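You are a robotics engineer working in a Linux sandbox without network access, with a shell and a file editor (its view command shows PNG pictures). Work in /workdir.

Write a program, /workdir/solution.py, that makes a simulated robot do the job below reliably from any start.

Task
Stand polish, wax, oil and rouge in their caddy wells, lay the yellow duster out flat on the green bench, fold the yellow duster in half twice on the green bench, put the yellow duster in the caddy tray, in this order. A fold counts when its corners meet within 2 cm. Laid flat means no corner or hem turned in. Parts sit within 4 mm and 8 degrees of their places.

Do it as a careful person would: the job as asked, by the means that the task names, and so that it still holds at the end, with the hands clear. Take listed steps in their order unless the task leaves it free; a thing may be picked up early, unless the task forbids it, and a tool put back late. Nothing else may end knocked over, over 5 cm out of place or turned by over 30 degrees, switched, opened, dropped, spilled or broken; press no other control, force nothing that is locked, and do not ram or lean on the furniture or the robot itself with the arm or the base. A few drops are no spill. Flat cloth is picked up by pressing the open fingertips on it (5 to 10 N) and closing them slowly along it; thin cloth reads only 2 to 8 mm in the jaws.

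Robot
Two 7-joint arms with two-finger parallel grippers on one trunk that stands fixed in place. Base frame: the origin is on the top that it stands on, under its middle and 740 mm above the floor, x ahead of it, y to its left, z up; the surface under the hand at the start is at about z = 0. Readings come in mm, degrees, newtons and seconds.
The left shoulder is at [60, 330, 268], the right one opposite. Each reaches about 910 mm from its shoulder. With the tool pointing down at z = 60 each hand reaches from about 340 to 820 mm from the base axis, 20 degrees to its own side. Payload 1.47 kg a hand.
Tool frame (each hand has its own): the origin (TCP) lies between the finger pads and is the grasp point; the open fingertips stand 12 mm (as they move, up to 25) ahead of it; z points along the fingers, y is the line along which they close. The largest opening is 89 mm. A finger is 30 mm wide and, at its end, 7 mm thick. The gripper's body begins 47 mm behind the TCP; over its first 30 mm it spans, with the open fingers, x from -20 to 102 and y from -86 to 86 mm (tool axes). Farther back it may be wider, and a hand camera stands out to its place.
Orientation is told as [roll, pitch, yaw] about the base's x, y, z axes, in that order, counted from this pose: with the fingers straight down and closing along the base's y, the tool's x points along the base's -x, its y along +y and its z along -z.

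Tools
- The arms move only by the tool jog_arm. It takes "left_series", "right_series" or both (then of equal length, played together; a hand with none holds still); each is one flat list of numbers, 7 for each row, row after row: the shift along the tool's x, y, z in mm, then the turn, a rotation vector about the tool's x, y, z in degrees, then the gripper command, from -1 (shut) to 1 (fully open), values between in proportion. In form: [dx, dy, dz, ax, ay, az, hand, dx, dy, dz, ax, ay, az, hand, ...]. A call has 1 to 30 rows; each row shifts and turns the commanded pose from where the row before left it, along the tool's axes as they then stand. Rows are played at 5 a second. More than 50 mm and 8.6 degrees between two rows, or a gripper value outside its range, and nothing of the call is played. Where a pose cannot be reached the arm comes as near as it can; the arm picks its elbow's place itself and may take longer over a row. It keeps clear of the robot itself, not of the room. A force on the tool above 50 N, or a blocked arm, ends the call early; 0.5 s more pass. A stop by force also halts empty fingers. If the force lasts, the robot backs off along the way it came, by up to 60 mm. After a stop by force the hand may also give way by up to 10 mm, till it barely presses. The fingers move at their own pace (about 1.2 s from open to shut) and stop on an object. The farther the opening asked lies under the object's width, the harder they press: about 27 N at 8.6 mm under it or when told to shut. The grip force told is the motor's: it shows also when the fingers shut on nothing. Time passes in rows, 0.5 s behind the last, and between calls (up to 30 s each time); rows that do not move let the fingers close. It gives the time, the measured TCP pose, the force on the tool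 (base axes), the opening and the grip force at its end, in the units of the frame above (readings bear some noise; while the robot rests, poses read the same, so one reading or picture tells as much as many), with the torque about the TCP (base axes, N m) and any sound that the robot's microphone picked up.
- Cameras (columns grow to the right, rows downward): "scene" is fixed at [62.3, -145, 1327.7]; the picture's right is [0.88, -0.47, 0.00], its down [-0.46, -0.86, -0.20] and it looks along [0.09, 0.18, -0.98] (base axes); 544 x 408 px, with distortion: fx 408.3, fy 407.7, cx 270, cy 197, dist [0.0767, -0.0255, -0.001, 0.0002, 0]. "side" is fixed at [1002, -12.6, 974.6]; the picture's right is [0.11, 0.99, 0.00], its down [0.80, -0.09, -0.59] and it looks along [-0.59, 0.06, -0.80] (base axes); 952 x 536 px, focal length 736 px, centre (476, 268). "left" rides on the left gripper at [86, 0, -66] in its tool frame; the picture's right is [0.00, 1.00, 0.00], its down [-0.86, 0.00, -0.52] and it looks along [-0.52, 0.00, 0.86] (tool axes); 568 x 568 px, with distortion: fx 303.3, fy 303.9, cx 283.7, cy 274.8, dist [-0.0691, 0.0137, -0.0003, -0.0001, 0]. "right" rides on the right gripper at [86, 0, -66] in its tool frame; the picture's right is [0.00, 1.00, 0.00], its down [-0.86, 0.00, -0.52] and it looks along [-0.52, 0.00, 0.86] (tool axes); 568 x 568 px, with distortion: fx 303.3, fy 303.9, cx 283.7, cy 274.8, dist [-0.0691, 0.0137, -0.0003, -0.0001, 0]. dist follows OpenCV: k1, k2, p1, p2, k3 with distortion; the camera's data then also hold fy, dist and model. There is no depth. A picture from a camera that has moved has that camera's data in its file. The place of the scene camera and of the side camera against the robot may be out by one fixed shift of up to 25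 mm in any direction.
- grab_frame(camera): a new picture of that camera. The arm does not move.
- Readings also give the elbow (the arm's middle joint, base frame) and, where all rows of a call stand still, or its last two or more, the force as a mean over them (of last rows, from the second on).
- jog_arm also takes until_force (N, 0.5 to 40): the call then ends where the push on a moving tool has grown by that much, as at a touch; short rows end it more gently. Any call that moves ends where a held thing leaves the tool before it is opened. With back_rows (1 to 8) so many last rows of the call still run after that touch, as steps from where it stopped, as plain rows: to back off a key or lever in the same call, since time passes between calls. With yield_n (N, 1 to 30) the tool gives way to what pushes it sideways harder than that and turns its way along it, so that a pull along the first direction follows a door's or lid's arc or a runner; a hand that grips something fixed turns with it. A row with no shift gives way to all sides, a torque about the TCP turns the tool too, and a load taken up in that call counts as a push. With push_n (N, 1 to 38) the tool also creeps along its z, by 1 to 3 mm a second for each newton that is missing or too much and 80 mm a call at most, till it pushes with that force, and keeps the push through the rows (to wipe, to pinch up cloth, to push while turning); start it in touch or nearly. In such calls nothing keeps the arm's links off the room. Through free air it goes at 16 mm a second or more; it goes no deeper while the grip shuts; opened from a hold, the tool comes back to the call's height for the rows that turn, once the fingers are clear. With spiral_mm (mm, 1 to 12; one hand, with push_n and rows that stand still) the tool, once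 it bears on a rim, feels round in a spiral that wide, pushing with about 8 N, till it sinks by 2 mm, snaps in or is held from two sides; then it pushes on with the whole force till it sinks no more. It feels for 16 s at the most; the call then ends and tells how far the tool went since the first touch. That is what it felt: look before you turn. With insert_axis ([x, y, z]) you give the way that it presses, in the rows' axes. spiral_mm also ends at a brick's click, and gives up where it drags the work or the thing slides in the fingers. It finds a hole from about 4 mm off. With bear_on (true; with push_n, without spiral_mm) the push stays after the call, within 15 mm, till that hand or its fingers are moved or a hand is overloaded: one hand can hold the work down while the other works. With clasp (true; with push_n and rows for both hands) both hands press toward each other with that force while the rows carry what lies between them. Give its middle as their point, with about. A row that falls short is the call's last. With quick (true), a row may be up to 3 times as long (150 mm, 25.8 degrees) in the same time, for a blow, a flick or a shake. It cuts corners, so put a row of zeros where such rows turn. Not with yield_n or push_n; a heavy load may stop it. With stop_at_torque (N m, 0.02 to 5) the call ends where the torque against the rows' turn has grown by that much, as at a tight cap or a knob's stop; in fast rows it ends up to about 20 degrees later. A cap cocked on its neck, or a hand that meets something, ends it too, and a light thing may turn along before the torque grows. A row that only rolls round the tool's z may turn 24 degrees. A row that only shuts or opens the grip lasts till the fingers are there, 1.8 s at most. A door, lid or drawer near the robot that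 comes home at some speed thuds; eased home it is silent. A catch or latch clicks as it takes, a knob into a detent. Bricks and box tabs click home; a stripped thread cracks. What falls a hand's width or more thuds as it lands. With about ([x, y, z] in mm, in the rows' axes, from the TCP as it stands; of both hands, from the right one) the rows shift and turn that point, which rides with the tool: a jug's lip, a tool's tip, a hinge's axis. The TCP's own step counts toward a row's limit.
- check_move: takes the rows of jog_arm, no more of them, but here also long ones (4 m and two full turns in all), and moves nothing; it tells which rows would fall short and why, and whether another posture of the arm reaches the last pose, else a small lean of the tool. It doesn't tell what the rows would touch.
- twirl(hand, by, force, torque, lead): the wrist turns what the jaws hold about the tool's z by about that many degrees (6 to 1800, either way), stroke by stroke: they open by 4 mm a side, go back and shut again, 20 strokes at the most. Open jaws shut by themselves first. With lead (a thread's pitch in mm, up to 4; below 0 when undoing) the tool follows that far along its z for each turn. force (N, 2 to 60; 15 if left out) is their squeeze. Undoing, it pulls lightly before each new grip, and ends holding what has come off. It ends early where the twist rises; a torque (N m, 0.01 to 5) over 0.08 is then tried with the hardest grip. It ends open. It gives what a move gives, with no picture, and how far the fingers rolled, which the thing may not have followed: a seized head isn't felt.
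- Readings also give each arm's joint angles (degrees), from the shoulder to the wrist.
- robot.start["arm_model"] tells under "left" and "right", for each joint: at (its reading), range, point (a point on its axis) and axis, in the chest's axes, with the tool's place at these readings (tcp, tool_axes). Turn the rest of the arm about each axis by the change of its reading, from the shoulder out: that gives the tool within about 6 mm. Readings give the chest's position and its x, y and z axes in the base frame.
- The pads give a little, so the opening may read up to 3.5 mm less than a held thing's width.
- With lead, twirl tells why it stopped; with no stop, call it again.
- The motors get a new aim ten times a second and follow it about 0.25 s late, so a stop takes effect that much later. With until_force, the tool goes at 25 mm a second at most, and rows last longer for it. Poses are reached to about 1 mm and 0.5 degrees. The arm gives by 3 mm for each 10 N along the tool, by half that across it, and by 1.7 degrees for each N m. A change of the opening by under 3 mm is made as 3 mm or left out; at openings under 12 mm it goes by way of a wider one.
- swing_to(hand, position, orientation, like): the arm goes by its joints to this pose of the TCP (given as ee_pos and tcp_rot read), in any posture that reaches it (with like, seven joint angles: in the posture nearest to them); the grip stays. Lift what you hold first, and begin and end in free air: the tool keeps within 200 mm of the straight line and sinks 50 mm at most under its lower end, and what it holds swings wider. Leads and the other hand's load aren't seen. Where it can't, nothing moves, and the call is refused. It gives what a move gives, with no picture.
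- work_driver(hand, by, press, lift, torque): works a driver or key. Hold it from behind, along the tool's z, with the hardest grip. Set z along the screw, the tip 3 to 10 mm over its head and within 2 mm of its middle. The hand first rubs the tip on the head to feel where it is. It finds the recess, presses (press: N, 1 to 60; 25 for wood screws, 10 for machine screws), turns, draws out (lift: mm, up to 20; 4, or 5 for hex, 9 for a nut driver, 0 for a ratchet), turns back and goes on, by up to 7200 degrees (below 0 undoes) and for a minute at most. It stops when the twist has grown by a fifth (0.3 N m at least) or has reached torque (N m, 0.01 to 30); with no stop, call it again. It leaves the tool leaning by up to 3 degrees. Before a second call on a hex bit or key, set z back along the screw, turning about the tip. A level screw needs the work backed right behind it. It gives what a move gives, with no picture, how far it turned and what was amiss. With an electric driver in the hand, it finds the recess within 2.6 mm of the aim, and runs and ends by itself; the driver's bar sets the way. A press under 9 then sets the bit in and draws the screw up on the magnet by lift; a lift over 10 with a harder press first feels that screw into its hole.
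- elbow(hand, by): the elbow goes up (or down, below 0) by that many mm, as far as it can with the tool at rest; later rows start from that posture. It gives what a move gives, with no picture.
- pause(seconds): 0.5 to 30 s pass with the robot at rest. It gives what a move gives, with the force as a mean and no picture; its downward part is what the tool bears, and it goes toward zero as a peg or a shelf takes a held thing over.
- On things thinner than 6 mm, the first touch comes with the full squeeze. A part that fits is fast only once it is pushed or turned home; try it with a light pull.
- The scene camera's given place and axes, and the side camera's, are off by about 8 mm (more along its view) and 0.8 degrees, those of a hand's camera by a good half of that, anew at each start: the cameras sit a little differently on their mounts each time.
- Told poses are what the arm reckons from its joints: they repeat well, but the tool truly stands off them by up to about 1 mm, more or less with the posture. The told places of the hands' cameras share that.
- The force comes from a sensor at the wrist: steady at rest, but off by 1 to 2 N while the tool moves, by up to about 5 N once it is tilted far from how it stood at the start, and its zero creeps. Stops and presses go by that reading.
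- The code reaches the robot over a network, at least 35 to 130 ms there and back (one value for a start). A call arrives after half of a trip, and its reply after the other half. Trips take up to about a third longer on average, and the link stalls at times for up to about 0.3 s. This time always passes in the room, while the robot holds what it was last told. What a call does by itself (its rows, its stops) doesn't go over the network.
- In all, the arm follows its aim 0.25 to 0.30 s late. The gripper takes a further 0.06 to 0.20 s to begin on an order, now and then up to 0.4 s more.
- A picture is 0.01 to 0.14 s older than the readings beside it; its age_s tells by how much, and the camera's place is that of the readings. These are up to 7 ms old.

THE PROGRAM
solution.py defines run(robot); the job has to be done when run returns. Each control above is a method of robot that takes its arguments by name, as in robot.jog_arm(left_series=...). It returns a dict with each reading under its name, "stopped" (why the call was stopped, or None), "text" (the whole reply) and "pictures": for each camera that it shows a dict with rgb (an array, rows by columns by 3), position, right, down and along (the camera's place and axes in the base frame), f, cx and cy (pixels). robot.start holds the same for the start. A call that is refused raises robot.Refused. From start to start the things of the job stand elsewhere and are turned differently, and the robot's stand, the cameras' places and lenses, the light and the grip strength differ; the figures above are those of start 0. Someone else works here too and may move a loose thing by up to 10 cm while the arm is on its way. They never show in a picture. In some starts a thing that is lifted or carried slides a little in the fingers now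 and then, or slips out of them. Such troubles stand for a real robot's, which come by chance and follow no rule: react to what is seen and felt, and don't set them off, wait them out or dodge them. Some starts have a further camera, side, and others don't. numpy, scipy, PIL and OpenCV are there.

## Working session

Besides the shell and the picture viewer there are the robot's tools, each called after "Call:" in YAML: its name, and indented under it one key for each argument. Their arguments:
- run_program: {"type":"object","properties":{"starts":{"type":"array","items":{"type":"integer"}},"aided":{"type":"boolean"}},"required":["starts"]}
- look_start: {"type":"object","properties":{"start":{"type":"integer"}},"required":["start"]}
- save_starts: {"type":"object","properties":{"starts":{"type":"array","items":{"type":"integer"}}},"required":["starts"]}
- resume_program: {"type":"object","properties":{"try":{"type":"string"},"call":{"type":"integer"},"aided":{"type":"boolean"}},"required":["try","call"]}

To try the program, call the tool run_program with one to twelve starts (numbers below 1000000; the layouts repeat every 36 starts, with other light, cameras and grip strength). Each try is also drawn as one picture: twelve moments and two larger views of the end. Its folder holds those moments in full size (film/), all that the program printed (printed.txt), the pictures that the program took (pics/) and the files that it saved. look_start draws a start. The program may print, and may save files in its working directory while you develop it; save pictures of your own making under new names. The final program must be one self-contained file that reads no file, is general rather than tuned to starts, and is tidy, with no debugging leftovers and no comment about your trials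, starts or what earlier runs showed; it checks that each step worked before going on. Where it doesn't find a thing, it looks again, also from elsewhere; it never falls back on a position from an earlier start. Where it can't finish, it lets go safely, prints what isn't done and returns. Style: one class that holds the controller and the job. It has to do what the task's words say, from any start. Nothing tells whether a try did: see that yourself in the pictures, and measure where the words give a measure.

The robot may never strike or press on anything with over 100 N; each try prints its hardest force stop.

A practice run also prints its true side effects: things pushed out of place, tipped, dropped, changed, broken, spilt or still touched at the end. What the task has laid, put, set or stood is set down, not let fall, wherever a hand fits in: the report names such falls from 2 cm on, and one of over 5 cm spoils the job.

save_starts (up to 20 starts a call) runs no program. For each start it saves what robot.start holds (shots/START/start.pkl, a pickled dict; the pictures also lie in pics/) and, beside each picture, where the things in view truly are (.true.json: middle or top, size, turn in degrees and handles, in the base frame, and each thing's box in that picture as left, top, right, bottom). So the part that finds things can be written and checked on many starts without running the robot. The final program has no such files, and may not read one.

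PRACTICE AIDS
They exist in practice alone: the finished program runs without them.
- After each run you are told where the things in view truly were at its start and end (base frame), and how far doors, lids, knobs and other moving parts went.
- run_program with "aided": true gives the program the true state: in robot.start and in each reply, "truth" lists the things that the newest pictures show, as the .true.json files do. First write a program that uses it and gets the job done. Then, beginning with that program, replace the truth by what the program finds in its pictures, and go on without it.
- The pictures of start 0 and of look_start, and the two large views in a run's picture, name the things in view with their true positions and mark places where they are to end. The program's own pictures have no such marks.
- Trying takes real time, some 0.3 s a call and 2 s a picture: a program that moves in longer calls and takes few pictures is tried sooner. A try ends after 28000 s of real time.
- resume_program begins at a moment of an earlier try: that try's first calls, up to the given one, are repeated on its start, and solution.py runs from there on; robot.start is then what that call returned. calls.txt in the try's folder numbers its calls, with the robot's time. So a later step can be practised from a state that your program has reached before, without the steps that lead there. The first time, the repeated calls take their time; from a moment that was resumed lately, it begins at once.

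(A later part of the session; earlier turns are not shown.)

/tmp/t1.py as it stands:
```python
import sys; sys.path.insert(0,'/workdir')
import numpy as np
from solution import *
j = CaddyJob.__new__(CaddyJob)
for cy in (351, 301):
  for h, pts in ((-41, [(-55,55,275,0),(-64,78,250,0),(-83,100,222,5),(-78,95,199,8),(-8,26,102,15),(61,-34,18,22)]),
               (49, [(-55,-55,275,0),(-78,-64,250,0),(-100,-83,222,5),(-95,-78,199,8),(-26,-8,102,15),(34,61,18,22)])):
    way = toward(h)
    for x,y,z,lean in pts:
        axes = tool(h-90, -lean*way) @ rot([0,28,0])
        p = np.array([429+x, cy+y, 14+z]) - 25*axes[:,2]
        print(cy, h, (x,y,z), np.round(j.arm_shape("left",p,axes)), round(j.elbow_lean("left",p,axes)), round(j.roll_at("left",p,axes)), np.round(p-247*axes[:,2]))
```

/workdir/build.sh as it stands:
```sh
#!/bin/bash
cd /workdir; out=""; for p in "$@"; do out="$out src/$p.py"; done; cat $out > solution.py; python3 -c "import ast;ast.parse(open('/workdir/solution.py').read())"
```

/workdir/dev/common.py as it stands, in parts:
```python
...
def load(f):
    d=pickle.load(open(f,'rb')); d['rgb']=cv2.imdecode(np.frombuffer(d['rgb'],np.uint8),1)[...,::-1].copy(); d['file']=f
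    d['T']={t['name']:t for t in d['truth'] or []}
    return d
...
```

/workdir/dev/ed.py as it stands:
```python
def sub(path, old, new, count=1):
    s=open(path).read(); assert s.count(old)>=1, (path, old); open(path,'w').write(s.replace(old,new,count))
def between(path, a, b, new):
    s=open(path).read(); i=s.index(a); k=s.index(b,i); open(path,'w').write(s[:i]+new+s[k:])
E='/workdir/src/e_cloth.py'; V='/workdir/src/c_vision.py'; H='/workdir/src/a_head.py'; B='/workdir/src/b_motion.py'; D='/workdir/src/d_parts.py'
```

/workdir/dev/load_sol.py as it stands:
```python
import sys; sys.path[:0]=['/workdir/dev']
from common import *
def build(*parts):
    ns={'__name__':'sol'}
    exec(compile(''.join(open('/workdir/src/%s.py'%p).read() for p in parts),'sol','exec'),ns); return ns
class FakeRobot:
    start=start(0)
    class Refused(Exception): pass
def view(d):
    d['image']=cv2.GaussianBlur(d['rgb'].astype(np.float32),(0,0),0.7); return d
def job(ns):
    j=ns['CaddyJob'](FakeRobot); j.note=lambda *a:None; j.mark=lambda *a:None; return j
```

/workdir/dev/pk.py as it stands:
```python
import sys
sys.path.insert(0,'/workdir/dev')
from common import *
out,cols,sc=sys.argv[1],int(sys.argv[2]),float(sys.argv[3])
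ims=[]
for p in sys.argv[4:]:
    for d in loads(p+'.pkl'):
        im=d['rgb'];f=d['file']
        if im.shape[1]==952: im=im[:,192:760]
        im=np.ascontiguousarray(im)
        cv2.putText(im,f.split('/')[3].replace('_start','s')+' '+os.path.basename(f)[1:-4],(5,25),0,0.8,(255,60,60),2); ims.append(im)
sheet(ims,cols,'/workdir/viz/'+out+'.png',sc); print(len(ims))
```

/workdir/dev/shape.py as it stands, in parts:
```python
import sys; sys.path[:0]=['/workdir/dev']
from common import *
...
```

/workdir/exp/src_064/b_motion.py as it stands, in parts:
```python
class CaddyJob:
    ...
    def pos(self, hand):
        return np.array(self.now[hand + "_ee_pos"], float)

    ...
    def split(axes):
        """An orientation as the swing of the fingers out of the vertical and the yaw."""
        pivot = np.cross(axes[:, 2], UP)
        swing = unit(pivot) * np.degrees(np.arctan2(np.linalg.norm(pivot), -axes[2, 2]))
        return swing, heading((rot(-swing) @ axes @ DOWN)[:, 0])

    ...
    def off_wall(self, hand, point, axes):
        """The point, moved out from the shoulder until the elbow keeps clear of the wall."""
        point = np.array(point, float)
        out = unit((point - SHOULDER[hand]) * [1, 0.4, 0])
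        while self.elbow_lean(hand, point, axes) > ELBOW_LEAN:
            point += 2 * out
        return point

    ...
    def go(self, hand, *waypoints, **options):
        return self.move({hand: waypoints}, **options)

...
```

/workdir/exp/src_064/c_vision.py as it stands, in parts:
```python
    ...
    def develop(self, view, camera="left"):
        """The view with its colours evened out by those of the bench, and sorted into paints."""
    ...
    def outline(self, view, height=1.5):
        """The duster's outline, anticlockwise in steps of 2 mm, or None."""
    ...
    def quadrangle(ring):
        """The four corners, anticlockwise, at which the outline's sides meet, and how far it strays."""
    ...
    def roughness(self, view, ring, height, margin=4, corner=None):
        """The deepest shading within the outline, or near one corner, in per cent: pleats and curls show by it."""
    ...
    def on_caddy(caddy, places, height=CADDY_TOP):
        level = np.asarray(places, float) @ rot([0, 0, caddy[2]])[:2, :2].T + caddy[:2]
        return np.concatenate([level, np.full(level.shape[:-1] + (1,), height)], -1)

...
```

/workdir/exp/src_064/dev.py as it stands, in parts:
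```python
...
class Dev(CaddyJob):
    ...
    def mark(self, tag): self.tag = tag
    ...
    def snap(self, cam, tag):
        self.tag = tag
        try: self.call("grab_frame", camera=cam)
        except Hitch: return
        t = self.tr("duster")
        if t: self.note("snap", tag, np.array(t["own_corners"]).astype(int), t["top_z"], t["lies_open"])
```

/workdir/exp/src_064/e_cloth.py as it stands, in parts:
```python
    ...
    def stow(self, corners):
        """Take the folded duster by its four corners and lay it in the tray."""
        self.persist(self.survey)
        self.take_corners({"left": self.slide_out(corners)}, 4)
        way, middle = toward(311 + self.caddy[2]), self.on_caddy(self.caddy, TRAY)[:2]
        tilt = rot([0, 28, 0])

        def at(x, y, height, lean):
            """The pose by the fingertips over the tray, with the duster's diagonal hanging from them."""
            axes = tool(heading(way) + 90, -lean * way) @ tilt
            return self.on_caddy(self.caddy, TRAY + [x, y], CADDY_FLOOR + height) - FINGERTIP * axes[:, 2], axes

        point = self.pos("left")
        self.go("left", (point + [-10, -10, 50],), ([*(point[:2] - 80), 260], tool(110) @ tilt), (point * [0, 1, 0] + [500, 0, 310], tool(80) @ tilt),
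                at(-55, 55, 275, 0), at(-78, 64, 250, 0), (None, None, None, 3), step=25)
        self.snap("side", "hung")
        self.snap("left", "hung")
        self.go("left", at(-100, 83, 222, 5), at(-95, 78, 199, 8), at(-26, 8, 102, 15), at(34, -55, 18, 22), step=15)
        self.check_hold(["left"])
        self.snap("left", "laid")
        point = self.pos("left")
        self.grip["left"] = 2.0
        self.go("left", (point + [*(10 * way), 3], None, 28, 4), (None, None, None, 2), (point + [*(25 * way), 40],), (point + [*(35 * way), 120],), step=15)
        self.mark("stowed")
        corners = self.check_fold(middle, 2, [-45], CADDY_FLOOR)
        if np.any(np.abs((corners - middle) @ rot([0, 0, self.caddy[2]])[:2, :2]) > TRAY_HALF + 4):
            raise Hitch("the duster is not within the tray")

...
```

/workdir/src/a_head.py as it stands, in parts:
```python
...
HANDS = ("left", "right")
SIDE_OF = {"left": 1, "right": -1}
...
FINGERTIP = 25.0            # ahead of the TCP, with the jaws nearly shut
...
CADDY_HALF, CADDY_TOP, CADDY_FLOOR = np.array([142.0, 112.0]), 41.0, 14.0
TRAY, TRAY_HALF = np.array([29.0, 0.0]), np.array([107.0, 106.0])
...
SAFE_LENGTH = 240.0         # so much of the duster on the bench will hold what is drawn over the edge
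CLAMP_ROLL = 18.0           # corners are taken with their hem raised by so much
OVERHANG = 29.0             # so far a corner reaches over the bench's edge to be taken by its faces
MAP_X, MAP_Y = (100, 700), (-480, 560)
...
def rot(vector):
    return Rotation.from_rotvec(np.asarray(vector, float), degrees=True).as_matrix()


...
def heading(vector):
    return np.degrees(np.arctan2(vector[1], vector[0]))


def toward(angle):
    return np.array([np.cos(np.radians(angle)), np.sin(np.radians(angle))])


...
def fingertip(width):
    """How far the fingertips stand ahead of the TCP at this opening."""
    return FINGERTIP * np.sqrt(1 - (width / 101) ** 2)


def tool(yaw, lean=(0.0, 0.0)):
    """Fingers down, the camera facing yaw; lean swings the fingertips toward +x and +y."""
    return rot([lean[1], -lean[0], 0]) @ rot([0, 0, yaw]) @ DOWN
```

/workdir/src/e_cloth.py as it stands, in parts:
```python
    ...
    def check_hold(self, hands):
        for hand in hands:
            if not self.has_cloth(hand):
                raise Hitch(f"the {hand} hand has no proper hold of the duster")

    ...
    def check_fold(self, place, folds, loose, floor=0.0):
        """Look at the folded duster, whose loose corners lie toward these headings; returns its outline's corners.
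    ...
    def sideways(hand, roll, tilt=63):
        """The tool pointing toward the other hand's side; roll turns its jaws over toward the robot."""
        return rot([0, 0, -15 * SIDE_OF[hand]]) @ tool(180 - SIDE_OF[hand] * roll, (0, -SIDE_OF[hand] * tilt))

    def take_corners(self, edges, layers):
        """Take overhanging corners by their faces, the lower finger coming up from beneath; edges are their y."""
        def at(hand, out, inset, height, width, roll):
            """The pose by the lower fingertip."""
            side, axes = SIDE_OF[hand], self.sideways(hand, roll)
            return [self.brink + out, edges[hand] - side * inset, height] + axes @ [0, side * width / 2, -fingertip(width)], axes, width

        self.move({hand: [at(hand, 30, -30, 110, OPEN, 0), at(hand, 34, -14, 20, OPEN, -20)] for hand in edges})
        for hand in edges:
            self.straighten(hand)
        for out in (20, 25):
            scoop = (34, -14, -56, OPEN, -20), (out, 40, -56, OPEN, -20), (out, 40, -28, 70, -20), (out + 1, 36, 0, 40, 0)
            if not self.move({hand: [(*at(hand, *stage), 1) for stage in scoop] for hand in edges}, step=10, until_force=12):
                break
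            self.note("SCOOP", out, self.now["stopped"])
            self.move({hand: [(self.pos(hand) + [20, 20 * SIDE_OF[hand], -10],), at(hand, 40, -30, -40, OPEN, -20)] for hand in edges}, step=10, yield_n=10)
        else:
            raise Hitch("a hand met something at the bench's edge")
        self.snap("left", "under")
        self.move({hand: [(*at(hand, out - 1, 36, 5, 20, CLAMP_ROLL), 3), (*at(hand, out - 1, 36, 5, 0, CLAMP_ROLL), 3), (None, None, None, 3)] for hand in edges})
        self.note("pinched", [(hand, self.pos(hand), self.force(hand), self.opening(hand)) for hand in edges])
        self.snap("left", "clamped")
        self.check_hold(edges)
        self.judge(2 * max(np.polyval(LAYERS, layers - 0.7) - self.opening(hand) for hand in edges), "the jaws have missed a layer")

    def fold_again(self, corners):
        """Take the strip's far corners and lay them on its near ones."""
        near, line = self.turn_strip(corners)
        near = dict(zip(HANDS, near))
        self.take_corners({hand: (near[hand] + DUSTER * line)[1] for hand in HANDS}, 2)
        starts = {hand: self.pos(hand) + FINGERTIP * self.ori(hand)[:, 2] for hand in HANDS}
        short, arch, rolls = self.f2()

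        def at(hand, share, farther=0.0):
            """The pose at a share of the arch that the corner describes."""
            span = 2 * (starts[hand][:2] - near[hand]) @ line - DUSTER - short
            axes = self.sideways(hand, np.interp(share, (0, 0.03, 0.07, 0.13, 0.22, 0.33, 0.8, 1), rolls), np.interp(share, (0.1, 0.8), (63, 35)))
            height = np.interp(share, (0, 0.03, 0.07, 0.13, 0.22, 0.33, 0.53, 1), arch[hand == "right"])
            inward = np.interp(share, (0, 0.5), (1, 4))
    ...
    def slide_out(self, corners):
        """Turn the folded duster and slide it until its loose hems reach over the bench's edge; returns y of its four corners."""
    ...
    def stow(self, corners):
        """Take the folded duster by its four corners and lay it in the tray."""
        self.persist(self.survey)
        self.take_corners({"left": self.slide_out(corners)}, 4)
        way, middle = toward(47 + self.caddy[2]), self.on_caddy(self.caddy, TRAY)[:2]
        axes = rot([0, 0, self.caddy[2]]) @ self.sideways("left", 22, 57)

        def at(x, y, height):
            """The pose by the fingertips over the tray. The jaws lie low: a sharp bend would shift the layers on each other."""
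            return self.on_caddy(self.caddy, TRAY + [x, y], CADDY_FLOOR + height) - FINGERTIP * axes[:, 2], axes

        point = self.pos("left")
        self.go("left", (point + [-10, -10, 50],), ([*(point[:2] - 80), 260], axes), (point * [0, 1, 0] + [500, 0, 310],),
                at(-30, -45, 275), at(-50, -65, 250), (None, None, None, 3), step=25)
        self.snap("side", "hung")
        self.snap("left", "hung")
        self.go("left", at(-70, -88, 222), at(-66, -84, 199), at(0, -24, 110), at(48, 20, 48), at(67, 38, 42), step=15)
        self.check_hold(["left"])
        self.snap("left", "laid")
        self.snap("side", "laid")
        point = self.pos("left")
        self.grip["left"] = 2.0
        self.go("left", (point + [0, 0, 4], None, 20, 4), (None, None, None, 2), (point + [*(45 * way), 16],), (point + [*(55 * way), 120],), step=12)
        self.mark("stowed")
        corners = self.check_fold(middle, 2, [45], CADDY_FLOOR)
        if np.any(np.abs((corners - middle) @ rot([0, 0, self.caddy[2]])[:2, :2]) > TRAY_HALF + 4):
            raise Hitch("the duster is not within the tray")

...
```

```bash
cd /workdir; cat > /tmp/e2.py <<'EOF'
import sys; sys.path.insert(0, '/workdir/dev')
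from ed import *
sub(E, "def take_corners(self, edges, layers):", "def take_corners(self, edges, layers, roll):")
sub(E, '''the lower finger coming up from beneath; edges are their y."""
        def at(hand, out, inset, height, width, roll):
            """The pose by the lower fingertip."""
            side, axes = SIDE_OF[hand], self.sideways(hand, roll)''', '''the lower finger coming up from beneath; edges are their y."""
        def at(hand, out, inset, height, width, turn):
            """The pose by the lower fingertip."""
            side, axes = SIDE_OF[hand], self.sideways(hand, turn)''')
sub(E, '''[(*at(hand, out - 1, 36, 5, 20, CLAMP_ROLL), 3), (*at(hand, out - 1, 36, 5, 0, CLAMP_ROLL), 3), (None, None, None, 3)] for hand in edges})''',
'''[(*at(hand, out + 1 - roll / 9, 36, roll / 4, width, roll), 3) for width in (20, 0, 0)] for hand in edges})''')
sub(E, "for hand in HANDS}, 2)\n        starts", "for hand in HANDS}, 2, 18)\n        starts")
sub(E, "self.slide_out(corners)}, 4)", "self.slide_out(corners)}, 4, 0)")
sub(H, '''CLAMP_ROLL = 18.0           # corners are taken with their hem raised by so much
''', '')
sub(E, '''        """Take the folded duster by its four corners and lay it in the tray."""''', '''        """Take the folded duster by its four corners and lay it in the tray, turned over.

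        Laying it down draws the upper layers back, which makes up for what the last fold took from the other half.
        """''')
between(E, '''        way, middle = toward(47''', '''        self.mark("stowed")''', '''        way, middle = toward(319 + self.caddy[2]), self.on_caddy(self.caddy, TRAY)[:2]
        axes = tool(heading(way) - 90, -22 * way) @ rot([0, 28, 0])

        def at(x, y, height):
            """The pose by the fingertips over the tray, with the duster's diagonal hanging from them."""
            return self.on_caddy(self.caddy, TRAY + [x, y], CADDY_FLOOR + height) - FINGERTIP * axes[:, 2], axes

        point = self.pos("left")
        self.go("left", (point + [-10, -10, 50],), ([*(point[:2] - 80), 260], tool(180) @ rot([0, 28, 0])), (point * [0, 1, 0] + [500, 0, 310], axes),
                at(-45, 50, 275), at(-58, 72, 250), (None, None, None, 3), step=25)
        self.snap("side", "hung")
        self.snap("left", "hung")
        self.go("left", at(-76, 94, 222), at(-72, 90, 199), at(-6, 24, 102), at(61, -34, 18), step=15)
        self.check_hold(["left"])
        self.snap("left", "laid")
        self.snap("side", "laid")
        point = self.pos("left")
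        self.grip["left"] = 2.0
        self.go("left", (point + [*(10 * way), 3], None, 28, 4), (None, None, None, 2), (point + [*(25 * way), 40],), (point + [*(35 * way), 120],), step=15)
''')
sub(E, "self.check_fold(middle, 2, [45], CADDY_FLOOR)", "self.check_fold(middle, 2, [-45], CADDY_FLOOR)")
EOF
python3 /tmp/e2.py; sed -i 's/axes = tool(h-90, -lean\*way)/axes = tool(h-90, -22*way)/; s/(-55,55,275,0),(-64,78,250,0),(-83,100,222,5),(-78,95,199,8)/(-45,50,275,0),(-58,72,250,0),(-76,94,222,5),(-72,90,199,8)/' /tmp/t1.py;  ./build.sh a_head b_motion c_vision c2_parts d_parts e_cloth dev xb xs xr; python3 /tmp/t1.py | grep -- " -41 "; echo 'stop=0' > exp/queue.txt
```

```text
351 -41 (-45, 50, 275) [-15. 111. 351.] 112 59 [368. 246. 512.]
351 -41 (-58, 72, 250) [-12. 114. 318.] 115 55 [355. 268. 487.]
351 -41 (-76, 94, 222) [ -8. 118. 281.] 118 52 [337. 290. 459.]
351 -41 (-72, 90, 199) [ -9. 116. 270.] 116 52 [341. 286. 436.]
351 -41 (-8, 26, 102) [-17.  88. 298.] 89 61 [405. 222. 339.]
351 -41 (61, -34, 18) [-22.  62. 372.] 64 66 [474. 162. 255.]
301 -41 (-45, 50, 275) [-24. 107. 369.] 111 67 [368. 196. 512.]
301 -41 (-58, 72, 250) [-21. 111. 335.] 114 64 [355. 218. 487.]
301 -41 (-76, 94, 222) [-18. 116. 296.] 118 62 [337. 240. 459.]
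301 -41 (-72, 90, 199) [-19. 113. 285.] 115 62 [341. 236. 436.]
301 -41 (-8, 26, 102) [-25.  85. 318.] 89 68 [405. 172. 339.]
301 -41 (61, -34, 18) [-28.  60. 395.] 63 71 [474. 112. 255.]
```

```bash
cd /workdir; python3 - <<'EOF'
import sys; sys.path.insert(0, '/workdir/dev')
from ed import *
sub(E, "return self.on_caddy(self.caddy, TRAY + [x, y], CADDY_FLOOR + height) - FINGERTIP * axes[:, 2], axes", 'return self.off_wall("left", self.on_caddy(self.caddy, TRAY + [x, y], CADDY_FLOOR + height) - FINGERTIP * axes[:, 2], axes), axes')
EOF
./build.sh a_head b_motion c_vision c2_parts d_parts e_cloth dev xb xs xr
```

```text
(no output)
```

Call:
resume_program:
  try: "025_start13"
  call: 184
  aided: true

```text
start 13: the program ran to its end; ended at 554 s after 59 calls; force stops 0; side effects: none; picture: runs/067_start13/film.png
truly, at the start (base frame, mm): small oil bottle middle [512.0, 170.0, 53.0], turned 90.0 degrees; brass polish bottle middle [366.0, 156.0, 57.0], turned -159.0 degrees; wax tin middle [533.0, 103.0, 30.0], turned -108.0 degrees; red rouge bar middle [438.0, 134.0, 44.0], turned -45.0 degrees; yellow duster middle [378.0, -71.0, 21.0], its own corners [[414.0, -21.0, 2.0], [493.0, -63.0, 1.0], [342.0, -51.0, 44.0], [289.0, -4.0, 1.0]], 22% lying open; green bench top [200.0, 195.0, 0.0], turned -90.0 degrees; caddy tray top [429.0, 351.0, 14.0], turned 90.0 degrees; oak polishing caddy middle [400.0, 351.0, 25.0], turned 90.0 degrees; polishing board middle [400.0, 295.0, 5.0], turned 90.0 degrees
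truly, at the end (base frame, mm): small oil bottle middle [291.0, 381.0, 58.0], turned -166.0 degrees; brass polish bottle middle [290.0, 266.0, 62.0], turned -9.0 degrees; wax tin middle [292.0, 328.0, 39.0], turned 55.0 degrees; red rouge bar middle [292.0, 436.0, 49.0], turned 90.0 degrees; yellow duster middle [424.0, 343.0, 21.0], its own corners [[510.0, 279.0, 16.0], [507.0, 271.0, 20.0], [506.0, 269.0, 22.0], [510.0, 280.0, 15.0]], 25% lying open; green bench top [200.0, 195.0, 0.0], turned -90.0 degrees; caddy tray top [429.0, 351.0, 14.0], turned 90.0 degrees; oak polishing caddy middle [400.0, 351.0, 25.0], turned 90.0 degrees; polishing board middle [400.0, 295.0, 5.0], turned 90.0 degrees
```

```bash
cd /workdir; cut -c1-230 runs/067_start13/log.txt; python3 dev/pk.py n2 4 0.7 '067_start13/p*_fold2*' '067_start13/p04[5-9]*' '067_start13/p05*' '067_start13/p06*'
```

```text
[0 430s 0r] VARIANT {'f2': [22, [[0, 20, 36, 54, 71, 85, 99, 12], [0, 18, 32, 46, 58, 68, 79, 12]], [18, 40, 62, 86, 108, 120, 122, 108]], 'stop': 0}
[7 448s 71r] AGAIN lift_off stopped in row 2 (left hand): the held thing left the tool; the commanded pose is now the measured one
[12 454s 82r] TRUE turned [[624, 88, -11], [293, 86, 3], [291, 87, 1], [621, 87, -13]] 8.0 52.0 max 333.2
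[12 454s 82r] turned [[291.4, -79.6], [618.3, -79.5], [613.8, 87.0], [291.0, 86.3]] rough 2.5999999046325684
[15 466s 110r] snap under [[625, 85, 21], [293, 86, 3], [291, 87, 1], [623, 85, 19]] 21.0 0.5
[16 469s 123r] pinched [['left', [620.6, 70.6, 18.6], [-0.5, -1.8, 4.2], 2.9], ['right', [621.0, -62.9, 18.1], [-1.3, 2.3, 4.6], 3.2]]
[17 469s 125r] snap clamped [[623, 86, 26], [294, 86, 3], [292, 87, 1], [621, 85, 24]] 26.0 0.5
[17 469s 125r] F2 [22, [[0, 20, 36, 54, 71, 85, 99, 12], [0, 18, 32, 46, 58, 68, 79, 12]], [18, 40, 62, 86, 108, 120, 122, 108]]
[19 474s 158r] snap over [[467, 76, 130], [293, 85, 3], [291, 87, 1], [466, 73, 131]] 131.0 0.3
[21 475s 169r] TRUE nearly [[418, 72, 106], [293, 85, 3], [290, 87, 1], [416, 69, 106]] 106.0 31.0 max 166.2
[21 475s 169r] slid 0.0
[23 477s 184r] snap laid [[328, 71, 53], [285, 86, 3], [283, 87, 1], [328, 67, 52]] 53.0 0.3
[24 477s 186r] TRUE laid [[328, 71, 53], [285, 86, 3], [283, 87, 1], [327, 67, 52]] 53.0 27.0 max 70.6
[28 486s 209r] TRUE fold2 [[293, 90, 5], [285, 87, 3], [283, 88, 1], [296, 87, 10]] 19.0 27.0 max 15.8
[28 486s 210r] folded [[284.6, -78.4], [447.9, -77.8], [449.4, 95.7], [284.4, 90.7]] excess [-1.7, 0.0, 4.1, 8.5] blunt 5.6 wavy 4.6 rough 9.100000381469727 ridge 3.799999952316284
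[28 486s 210r] HITCH ignored the duster's corners do not meet
[28 486s 210r] lower half 166.4
[34 497s 226r] caddy [400.0, 350.4, -0.2] [3.0, 0.1, 17.0, 0.3, -0.3, 0.8] 74.9
[42 514s 272r] snap slid [[622, 43, -4], [617, 51, -8], [617, 53, -11], [621, 39, 5]] 17.0 0.3
[46 527s 296r] snap under [[622, 41, 20], [618, 48, 22], [619, 50, 21], [619, 37, 22]] 22.0 0.3
[47 530s 308r] pinched [['left', [623.0, 33.7, 16.5], [-0.3, -0.7, 7.5], 4.7]]
[48 530s 309r] snap clamped [[623, 41, 21], [619, 48, 23], [620, 50, 23], [620, 39, 21]] 23.0 0.3
[51 540s 369r] snap hung [[365, 402, 286], [360, 394, 291], [359, 394, 293], [365, 403, 283]] 293.0 0.1
[52 540s 371r] snap hung [[365, 402, 286], [360, 394, 291], [359, 394, 293], [365, 403, 283]] 293.0 0.1
[54 546s 409r] snap laid [[486, 297, 57], [481, 288, 62], [480, 289, 64], [486, 297, 53]] 64.0 0.2
[55 546s 411r] snap laid [[486, 297, 57], [481, 288, 62], [480, 289, 64], [486, 297, 53]] 64.0 0.2
[59 554s 429r] TRUE stowed [[510, 279, 16], [507, 271, 20], [506, 269, 22], [510, 280, 15]] 43.0 25.0 max 13.6
[59 554s 429r] folded [[344.4, 252.5], [508.5, 270.6], [492.9, 431.5], [327.9, 403.7]] excess [-12.9, -3.3, 0.1, 2.3] blunt 4.1 wavy 9.1 rough 2.5 ridge 4.0
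[59 554s 429r] STOWED
8
```

View /workdir/viz/n2.png

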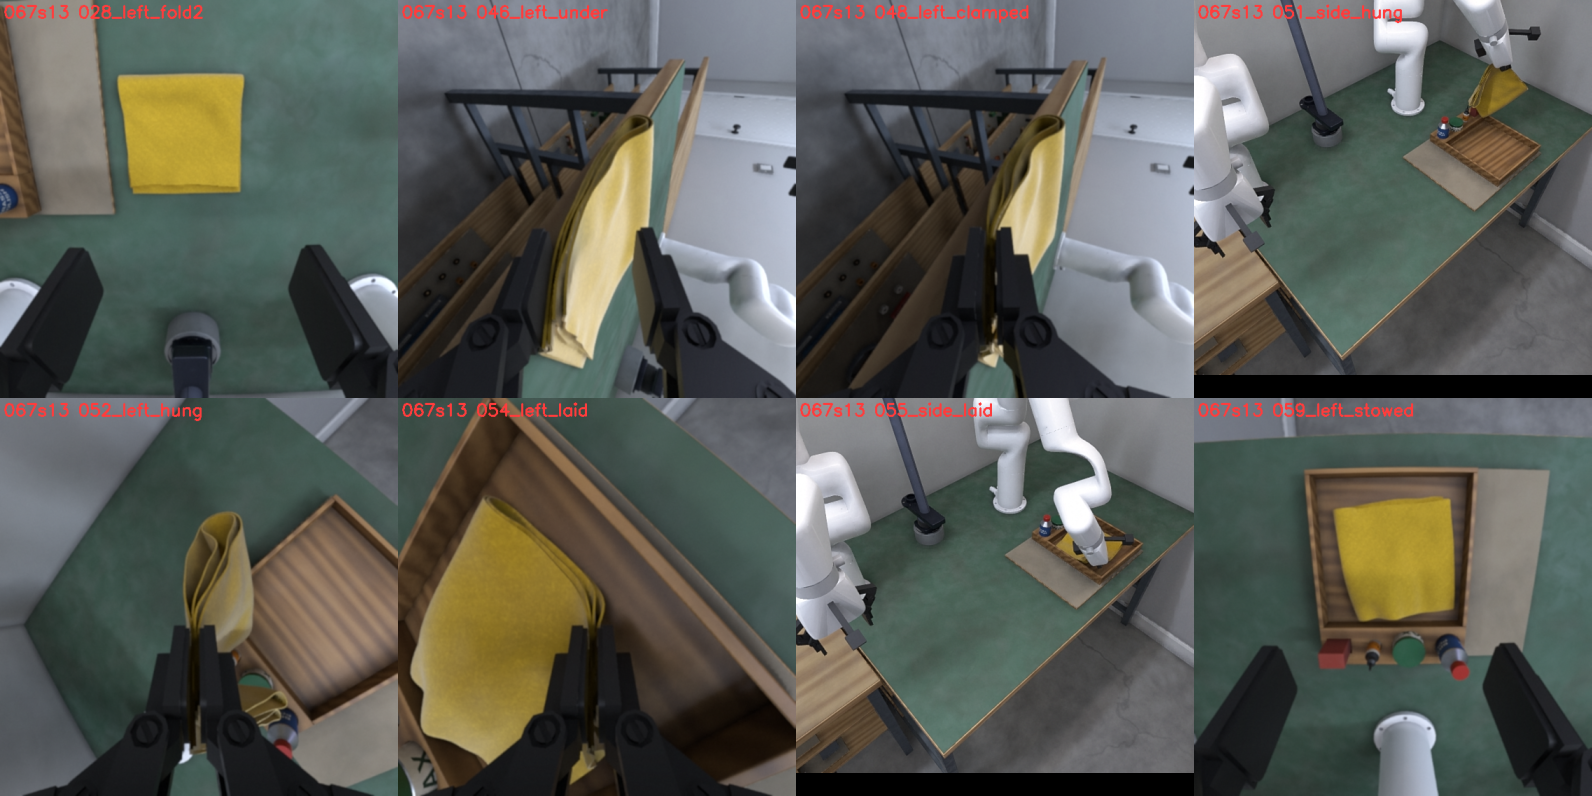

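```bash
cd /workdir; python3 - <<'EOF'
import sys; sys.path.insert(0, '/workdir/dev')
from ed import *
sub(E, "toward(319 + self.caddy[2])", "toward(315 + self.caddy[2])")
sub(E, "at(-45, 50, 275), at(-58, 72, 250)", "at(-35, 62, 275), at(-47, 85, 250)")
sub(E, "at(-76, 94, 222), at(-72, 90, 199), at(-6, 24, 102), at(61, -34, 18)", "at(-64, 107, 222), at(-61, 102, 199), at(0, 30, 102), at(62, -36, 18)")
EOF
cat dev/chk2.py; sed -n 85,128p src/c_vision.py
```

```text
import sys; sys.path[:0]=['/workdir/dev']
from load_sol import *
import re
ns=build('a_head','b_motion','c_vision','c2_parts','d_parts','e_cloth'); first=int(sys.argv[1]); R={}
for f in sorted(glob.glob('/workdir/runs/0[2-9]?_start*/p*_left_*.pkl')):
    m=re.search(r'\d_left_(fold1|turned|fold2|stowed)\.pkl',f)
    if not m or int(f.split('/')[3][:3])<first: continue
    d=load(f); folds=1 if m[1] in('fold1','turned') else 2; floor=14*(m[1]=='stowed'); h=floor+4*folds
    if 'yellow duster' not in d['T']: continue
    j=job(ns); j.mount=np.array(d['mount']); d['opening']=88; d=j.develop(d); ring=j.outline(d,h)
    if ring is None: continue
    T=d['T']['yellow duster']; c=np.array(T['own_corners']); D=np.sort(np.linalg.norm(c-c[:,None],axis=2),None)
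    err=D[7] if folds==1 else D[-1]
    if m[1]=='turned':
        o=np.argsort(c[:,0]); err=np.linalg.norm(np.subtract(*c[o[:2]])); ring=ring.copy(); ring[:,0]=np.minimum(ring[:,0],585)
    if err>45: continue
    R.setdefault(m[1],[]).append((err,T['top_z']-floor,f.split('/')[3]+f.split('/')[4][:4],[round(float(j.roughness(d,ring,h,mg)),1) for mg in (7,11,16)]))
for k in R:
    print(k,len(R[k]))
    for r in sorted(R[k],key=lambda r:r[3][1]): print('  err %.0f top %.0f'%r[:2],*r[2:])
    @staticmethod
    def bends(ring, span):
        """Inner angle at each point of the outline, between the points so many steps away."""
        ahead, behind = np.roll(ring, -span, 0) - ring, np.roll(ring, span, 0) - ring
        return np.degrees(np.arctan2(np.sum(across(ahead) * behind, 1), np.sum(ahead * behind, 1))) % 360

    def tips(self, view, ring):
        """Where the outline sticks out, each place with the odds that it is a corner lying free."""
        inward = across(unit(np.roll(ring, -2, 0) - np.roll(ring, 2, 0)))
        depths = np.array([-30.0, -7, 3, 8, 14, 20])[:, None]
        light = np.log(self.colours_at(view, ring[:, None] + inward[:, None] * depths, 1.5)[..., 1] + 1)
        near, far = self.bends(ring, 6), self.bends(ring, 16)
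        bend, count, found = (near + far) / 2, len(ring), []
        for i in np.flatnonzero(bend < 150):
            if np.argmin(bend[np.arange(i - 10, i + 11) % count]) != 10:
                continue
            hems = light[np.r_[i - 22:i - 4, i + 5:i + 23] % count]
            shadow, ripple = np.clip(hems[:, 0] - hems[:, 1], 0, 0.4).mean(), hems[:, 2:].std()
            doubt = 0.07 * abs(near[i] - 100) + 0.02 * abs(far[i] - 93) + 7 * (shadow + ripple) - 2.4
            edges = [unit(ring[(i + 22 * way) % count] - ring[(i + 3 * way) % count]) for way in (1, -1)]
            found.append(dict(index=i, place=ring[i], edges=edges, odds=1 / (1 + np.exp(doubt))))
        return found

    @staticmethod
    def quadrangle(ring):
        """The four corners, anticlockwise, at which the outline's sides meet, and how far it strays."""
        box = cv2.boxPoints(cv2.minAreaRect(ring.astype(np.float32))).astype(float)
        marks = np.sort([np.argmin(np.linalg.norm(ring - corner, axis=1)) for corner in box])
        sides = [np.roll(ring, -a, 0)[:(b - a) % len(ring)] for a, b in zip(marks, np.roll(marks, -1))]
        if min(map(len, sides)) < 40:
            return box, np.inf, np.inf
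        corners, blunt = [], 0.0
        for before, after in zip(sides[-1:] + sides[:-1], sides):
            parts = before[-34:-6], after[6:34]
            normals = [np.linalg.svd(part - part.mean(0))[2][1] for part in parts]
            if abs(normals[0] @ normals[1]) > 0.7:
                return box, np.inf, np.inf
            corners.append(np.linalg.solve(normals, [n @ part.mean(0) for n, part in zip(normals, parts)]))
            blunt = max(blunt, np.linalg.norm(ring - corners[-1], axis=1).min())
        corners = np.array(corners)
        wavy = max(np.abs((side - a) @ across(unit(b - a))).max()
                   for side, a, b in zip(sides, corners, np.roll(corners, -1, 0)))
        return corners, blunt, wavy
```

```bash
cd /workdir; cat > dev/chk3.py <<'EOF'
import sys; sys.path[:0]=['/workdir/dev']
from load_sol import *
import re
ns=build('a_head','b_motion','c_vision','c2_parts','d_parts','e_cloth'); first=int(sys.argv[1]); R={}
kinds=sys.argv[2].split(',')
for f in sorted(glob.glob('/workdir/runs/0[2-9]?_start*/p*_left_*.pkl')):
    m=re.search(r'\d_left_(fold1|turned|fold2|stowed)\.pkl',f)
    if not m or int(f.split('/')[3][:3])<first or m[1] not in kinds: continue
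    d=load(f); folds=1 if m[1] in('fold1','turned') else 2; floor=14*(m[1]=='stowed'); h=floor+4*folds
    if 'yellow duster' not in d['T']: continue
    j=job(ns); j.mount=np.array(d['mount']); d['opening']=88; d=j.develop(d); ring=j.outline(d,h)
    if ring is None: continue
    T=d['T']['yellow duster']; c=np.array(T['own_corners']); D=np.sort(np.linalg.norm(c-c[:,None],axis=2),None)
    err=D[7] if folds==1 else D[-1]
    if err>60: continue
    corners,_,wavy=j.quadrangle(ring)
    excess=np.sort(np.linalg.norm(corners-np.roll(corners,1,0),axis=1))-330/np.array([2,2,folds,folds])
    stacks=[corners[np.argmin(np.linalg.norm(corners-p[:2],axis=1))] for p in c]
    blunt=max(np.linalg.norm(ring-s,axis=1).min() for s in stacks)
    sh=[round(max(float(j.roughness(d,ring,h,mg,s)) for s in stacks),1) for mg in (7,11,14,17)]
    rd=[round(float(j.roughness(d,ring,h,mg)),1) for mg in (11,16,20)]
    R.setdefault(m[1],[]).append((err,T['top_z']-floor,np.ptp(c[:,2]),f.split('/')[3].replace('_start','s')+f.split('/')[4][:4],np.round(excess).astype(int).tolist(),round(blunt,1),round(wavy,1),sh,rd))
for k in R:
    print(k,len(R[k]))
    for r in sorted(R[k],key=lambda r:r[0]): print('  err %.0f top %.0f dz %.0f'%r[:3],*r[3:])
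EOF
python3 dev/chk3.py 44 fold2,stowed; python3 dev/chk3.py 54 fold1
```

```text
fold2 35
  err 9 top 19 dz 5 056s83p324 [-2, 0, 5, 6] 5.2 3.6 [3.1, 2.4, 2.0, 1.9] [4.0, 3.2, 2.8]
  err 9 top 17 dz 8 054s86p250 [-1, 0, 1, 8] 2.4 3.0 [3.5, 3.2, 2.7, 2.4] [4.5, 4.2, 3.1]
  err 9 top 17 dz 8 053s13p027 [-2, -2, 2, 9] 1.9 3.8 [2.1, 1.8, 2.0, 1.7] [3.3, 3.2, 3.0]
  err 11 top 18 dz 8 063s13p027 [-2, -2, 3, 9] 2.9 4.1 [8.3, 2.1, 1.9, 2.1] [3.3, 3.1, 3.1]
  err 12 top 18 dz 9 052s13p026 [-5, -3, 5, 7] 4.1 3.4 [2.6, 2.0, 2.1, 1.8] [3.7, 3.1, 3.0]
  err 12 top 19 dz 7 064s96p265 [-1, 0, 5, 7] 4.5 3.6 [12.0, 3.8, 1.9, 1.9] [4.2, 3.2, 2.9]
  err 12 top 21 dz 8 059s13p032 [-5, -4, 4, 8] 5.7 4.9 [11.0, 13.4, 7.5, 6.7] [14.2, 11.5, 11.5]
  err 12 top 19 dz 9 055s13p027 [-4, -3, 6, 7] 3.3 2.7 [6.2, 2.6, 2.5, 2.4] [3.4, 3.4, 2.8]
  err 13 top 18 dz 8 051s13p026 [-2, -2, 3, 9] 4.9 4.9 [9.5, 2.1, 2.0, 2.2] [3.6, 3.5, 3.3]
  err 13 top 28 dz 12 050s13p026 [-20, -4, 7, 8] 4.8 5.6 [2.4, 2.4, 2.5, 2.1] [14.6, 14.4, 14.2]
  err 15 top 19 dz 9 065s13p027 [-1, 0, 2, 9] 2.9 4.7 [8.7, 8.3, 1.9, 2.0] [12.2, 3.9, 3.7]
  err 15 top 19 dz 6 064s97p253 [0, 1, 2, 8] 5.1 3.7 [5.3, 6.5, 4.3, 2.3] [16.1, 8.2, 3.6]
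  err 16 top 22 dz 5 060s13p032 [-16, -7, 6, 7] 8.1 7.6 [6.4, 6.4, 6.4, 6.4] [12.0, 11.9, 11.7]
  err 16 top 19 dz 9 067s13p028 [-1, 0, 4, 8] 5.5 4.6 [8.9, 9.1, 3.4, 2.0] [12.7, 3.8, 3.7]
  err 16 top 22 dz 5 062s13p027 [-20, -6, 7, 7] 10.0 8.8 [7.4, 7.4, 7.4, 7.4] [12.8, 12.7, 12.5]
  err 17 top 22 dz 9 061s13p027 [-3, -2, 1, 6] 3.0 4.1 [10.2, 9.5, 9.3, 10.8] [14.0, 13.9, 13.8]
  err 18 top 31 dz 13 064s98p281 [-9, -1, 6, 13] 6.2 6.8 [8.3, 2.7, 3.1, 2.8] [19.0, 10.5, 10.5]
  err 18 top 18 dz 8 056s91p268 [-2, 1, 6, 8] 9.0 7.8 [6.0, 6.8, 5.3, 2.9] [12.4, 4.0, 3.4]
  err 19 top 21 dz 14 064s95p295 [-3, -2, -1, 6] 1.9 2.7 [10.1, 4.0, 2.8, 2.8] [10.9, 12.5, 8.5]
  err 20 top 17 dz 13 064s100p302 [-2, 5, 6, 8] 2.3 9.7 [12.9, 2.3, 2.2, 1.9] [4.5, 3.4, 3.1]
  err 21 top 18 dz 17 064s102p379 [-2, 3, 6, 7] 1.0 5.7 [3.1, 2.3, 2.0, 2.0] [3.1, 3.1, 2.9]
  err 21 top 29 dz 20 049s13p026 [-15, 4, 5, 6] 1.8 9.4 [11.1, 11.1, 11.1, 11.0] [17.9, 17.6, 18.0]
  err 22 top 21 dz 20 064s106p369 [-2, 0, 2, 7] 0.7 3.4 [3.2, 2.4, 2.2, 1.9] [3.4, 3.2, 2.9]
  err 23 top 22 dz 5 057s13p026 [-5, -1, 5, 6] 7.3 6.8 [4.9, 5.0, 5.2, 4.0] [6.6, 5.6, 4.5]
  err 24 top 21 dz 3 056s82p274 [-1, 0, 9, 10] 2.2 4.7 [4.5, 4.6, 4.2, 4.4] [4.9, 4.8, 5.2]
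  err 26 top 27 dz 17 056s76p373 [-2, -2, 2, 3] 3.9 2.7 [12.7, 12.0, 11.3, 10.9] [12.5, 12.0, 12.9]
  err 26 top 33 dz 13 056s90p266 [-7, 0, 5, 5] 4.0 6.6 [17.0, 12.0, 12.5, 13.4] [15.0, 14.8, 16.2]
  err 27 top 26 dz 24 056s84p360 [-15, -8, 4, 5] 2.3 7.5 [4.9, 4.9, 4.8, 4.8] [11.0, 11.0, 11.0]
  err 28 top 34 dz 7 056s88p289 [-1, 2, 5, 9] 9.6 9.1 [15.4, 9.8, 8.9, 7.0] [14.3, 14.0, 13.3]
  err 31 top 27 dz 26 064s105p278 [-2, -1, 1, 6] 2.8 3.5 [4.3, 4.1, 2.9, 2.5] [10.0, 8.6, 8.6]
  err 33 top 18 dz 3 058s13p031 [-2, 5, 7, 10] 2.5 2.7 [3.3, 3.3, 3.3, 3.6] [3.8, 3.9, 4.6]
  err 34 top 27 dz 2 046s13p056 [1, 3, 3, 11] 9.8 10.6 [3.4, 1.9, 1.6, 1.5] [12.2, 13.5, 7.8]
  err 36 top 20 dz 15 054s74p216 [1, 1, 1, 8] 1.3 3.5 [8.8, 9.6, 8.5, 3.5] [12.3, 14.1, 7.1]
  err 38 top 29 dz 28 054s77p384 [-1, 3, 6, 15] 5.7 5.8 [16.5, 6.5, 4.2, 2.0] [6.5, 4.0, 3.2]
  err 41 top 26 dz 2 044s13p017 [3, 5, 8, 12] 13.1 10.3 [3.1, 2.8, 1.4, 1.4] [11.6, 4.4, 4.4]
stowed 13
  err 12 top 18 dz 6 056s83p354 [-4, -1, 1, 5] 3.0 2.4 [5.9, 2.0, 2.0, 1.8] [8.5, 3.4, 3.4]
  err 13 top 21 dz 8 055s13p058 [-12, -11, -4, 5] 1.4 5.4 [4.2, 3.3, 3.3, 3.4] [6.2, 4.1, 4.1]
  err 14 top 29 dz 7 067s13p059 [-13, -3, 0, 2] 4.2 10.1 [2.5, 2.4, 2.4, 2.3] [4.6, 3.9, 4.0]
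  err 14 top 18 dz 8 053s13p058 [-4, -1, 3, 4] 2.8 6.1 [3.4, 2.3, 2.0, 2.1] [3.9, 4.2, 4.0]
  err 16 top 26 dz 8 066s13p029 [-10, -7, 0, 3] 2.4 9.4 [9.4, 5.2, 1.5, 1.3] [16.0, 6.8, 5.9]
  err 17 top 41 dz 12 049s13p059 [1, 1, 1, 1] 4.2 inf [2.7, 2.5, 2.4, 2.2] [20.7, 12.5, 8.2]
  err 19 top 22 dz 8 065s13p057 [-6, -5, 1, 4] 2.5 9.1 [10.3, 9.5, 6.3, 1.4] [19.6, 14.7, 6.4]
  err 20 top 21 dz 9 056s91p297 [-13, 1, 2, 7] 2.3 7.0 [3.1, 3.2, 3.0, 2.5] [9.2, 4.3, 4.0]
  err 23 top 22 dz 8 064s97p282 [-2, 0, 8, 13] 2.7 4.4 [5.4, 4.8, 5.0, 4.9] [14.3, 13.4, 12.6]
  err 23 top 19 dz 10 064s102p408 [-8, 4, 5, 9] 3.0 11.3 [9.9, 7.0, 4.5, 3.9] [11.2, 6.0, 5.8]
  err 29 top 27 dz 2 046s13p089 [-1, 2, 5, 7] 13.8 9.4 [4.4, 4.0, 3.3, 2.8] [8.9, 4.8, 3.8]
  err 29 top 30 dz 29 054s86p282 [-13, -1, 0, 5] 3.3 6.3 [4.6, 4.5, 4.7, 5.5] [6.3, 7.2, 8.9]
  err 37 top 24 dz 16 054s74p247 [-7, -3, 4, 11] 4.5 11.2 [14.2, 13.4, 12.5, 13.2] [13.4, 13.8, 6.6]
fold1 32
  err 2 top 9 dz 2 056s89p267 [0, 2, 2, 9] 3.6 7.2 [2.1, 2.2, 2.2, 2.1] [2.8, 2.9, 2.7]
  err 3 top 6 dz 2 056s83p297 [2, 3, 4, 5] 2.0 6.0 [2.1, 2.3, 1.8, 1.6] [2.4, 2.3, 2.1]
  err 3 top 8 dz 2 054s86p223 [1, 2, 6, 7] 2.4 4.4 [1.9, 1.9, 2.1, 1.9] [3.0, 2.7, 2.8]
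  err 4 top 7 dz 2 056s87p369 [0, 0, 1, 6] 1.0 5.9 [2.0, 2.0, 2.0, 1.9] [2.7, 2.8, 2.8]
  err 4 top 10 dz 7 064s96p238 [3, 4, 5, 6] 2.2 5.6 [1.8, 1.6, 1.5, 1.5] [2.7, 3.0, 2.6]
  err 4 top 7 dz 2 056s83p209 [2, 3, 5, 6] 1.9 5.9 [1.5, 1.5, 1.4, 1.4] [2.3, 2.3, 2.5]
  err 4 top 8 dz 4 056s87p245 [1, 1, 3, 5] 2.4 4.3 [3.2, 2.3, 2.3, 2.2] [3.0, 2.9, 3.1]
  err 4 top 7 dz 4 056s82p239 [2, 3, 5, 6] 2.4 5.3 [1.9, 1.9, 1.7, 1.8] [2.5, 2.8, 2.6]
  err 4 top 11 dz 6 054s72p269 [0, 2, 7, 8] 2.5 5.8 [2.5, 2.6, 2.1, 1.9] [2.7, 2.5, 2.4]
  err 5 top 8 dz 2 054s74p189 [2, 3, 3, 6] 2.8 5.3 [2.2, 2.0, 1.9, 2.0] [2.7, 2.6, 2.7]
  err 5 top 11 dz 8 056s88p254 [2, 3, 3, 8] 3.3 7.1 [2.2, 1.8, 1.6, 1.5] [2.7, 2.8, 2.9]
  err 6 top 9 dz 2 064s105p251 [1, 1, 4, 5] 3.2 5.7 [2.1, 2.0, 1.9, 2.0] [2.5, 2.6, 2.6]
  err 6 top 19 dz 2 064s97p227 [-2, 0, 4, 7] 2.9 5.8 [1.9, 2.0, 2.0, 1.9] [3.2, 3.9, 2.9]
  err 6 top 9 dz 6 056s73p265 [2, 4, 6, 7] 2.9 4.5 [1.8, 1.8, 1.8, 1.8] [2.4, 2.6, 2.8]
  err 6 top 12 dz 5 056s84p335 [2, 3, 3, 7] 2.0 6.6 [4.3, 3.9, 3.4, 3.1] [3.9, 3.2, 3.0]
  err 6 top 11 dz 6 064s102p351 [1, 2, -1, 9] 1.4 8.8 [4.1, 2.4, 2.1, 2.0] [3.0, 2.9, 2.9]
  err 7 top 8 dz 7 064s98p253 [2, 2, 4, 5] 1.5 6.0 [1.9, 1.8, 1.9, 1.7] [2.6, 2.5, 2.6]
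  err 8 top 10 dz 7 064s95p268 [2, 2, 3, 6] 3.3 6.3 [2.6, 2.4, 2.3, 2.3] [3.2, 3.1, 3.1]
  err 8 top 19 dz 8 064s100p157 [-4, 2, 4, 8] 1.7 5.6 [2.0, 2.1, 2.0, 1.9] [3.7, 2.6, 2.3]
  err 8 top 10 dz 6 056s76p290 [1, 4, 3, 9] 2.9 7.1 [2.6, 2.1, 2.2, 2.3] [3.1, 2.6, 2.3]
  err 9 top 11 dz 2 056s91p243 [2, 2, 2, 8] 2.4 7.0 [1.8, 1.8, 1.9, 1.8] [2.4, 2.6, 2.5]
  err 10 top 10 dz 9 056s89p334 [2, 3, 4, 10] 3.5 5.4 [2.9, 2.9, 2.9, 2.9] [3.1, 3.3, 3.0]
  err 10 top 27 dz 1 054s75p312 [-3, -1, 4, 4] 2.2 10.6 [2.9, 1.9, 1.7, 1.6] [5.1, 4.4, 3.9]
  err 10 top 14 dz 8 064s104p248 [1, 2, 6, 7] 2.8 4.6 [6.6, 5.0, 2.8, 2.6] [5.0, 3.0, 3.2]
  err 12 top 13 dz 8 064s106p342 [0, 1, 5, 8] 2.0 6.1 [2.6, 2.6, 2.5, 2.2] [2.8, 2.8, 2.7]
  err 13 top 12 dz 11 064s100p275 [0, 0, -2, 12] 3.4 6.9 [2.4, 1.6, 1.7, 1.6] [2.8, 2.6, 2.5]
  err 14 top 18 dz 7 064s106p242 [-7, 2, 9, 10] 4.5 7.5 [4.8, 3.7, 3.2, 2.7] [4.1, 3.2, 3.0]
  err 17 top 23 dz 5 056s90p240 [0, 3, 2, 2] 3.3 9.9 [1.9, 1.7, 1.7, 1.5] [5.7, 5.7, 4.2]
  err 18 top 16 dz 14 056s76p347 [1, 2, 2, 5] 2.9 6.8 [2.3, 2.0, 2.0, 2.0] [2.5, 2.3, 2.1]
  err 20 top 16 dz 15 064s99p332 [1, 1, 2, 6] 3.5 5.9 [6.6, 2.4, 2.2, 2.1] [3.1, 2.9, 2.8]
  err 21 top 16 dz 15 064s103p271 [0, 2, 4, 7] 3.5 6.6 [8.1, 4.3, 2.8, 1.8] [4.3, 2.8, 2.6]
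  err 32 top 12 dz 7 054s77p358 [0, 1, 5, 8] 1.7 4.5 [7.3, 4.3, 1.8, 1.6] [4.3, 2.6, 2.5]
```

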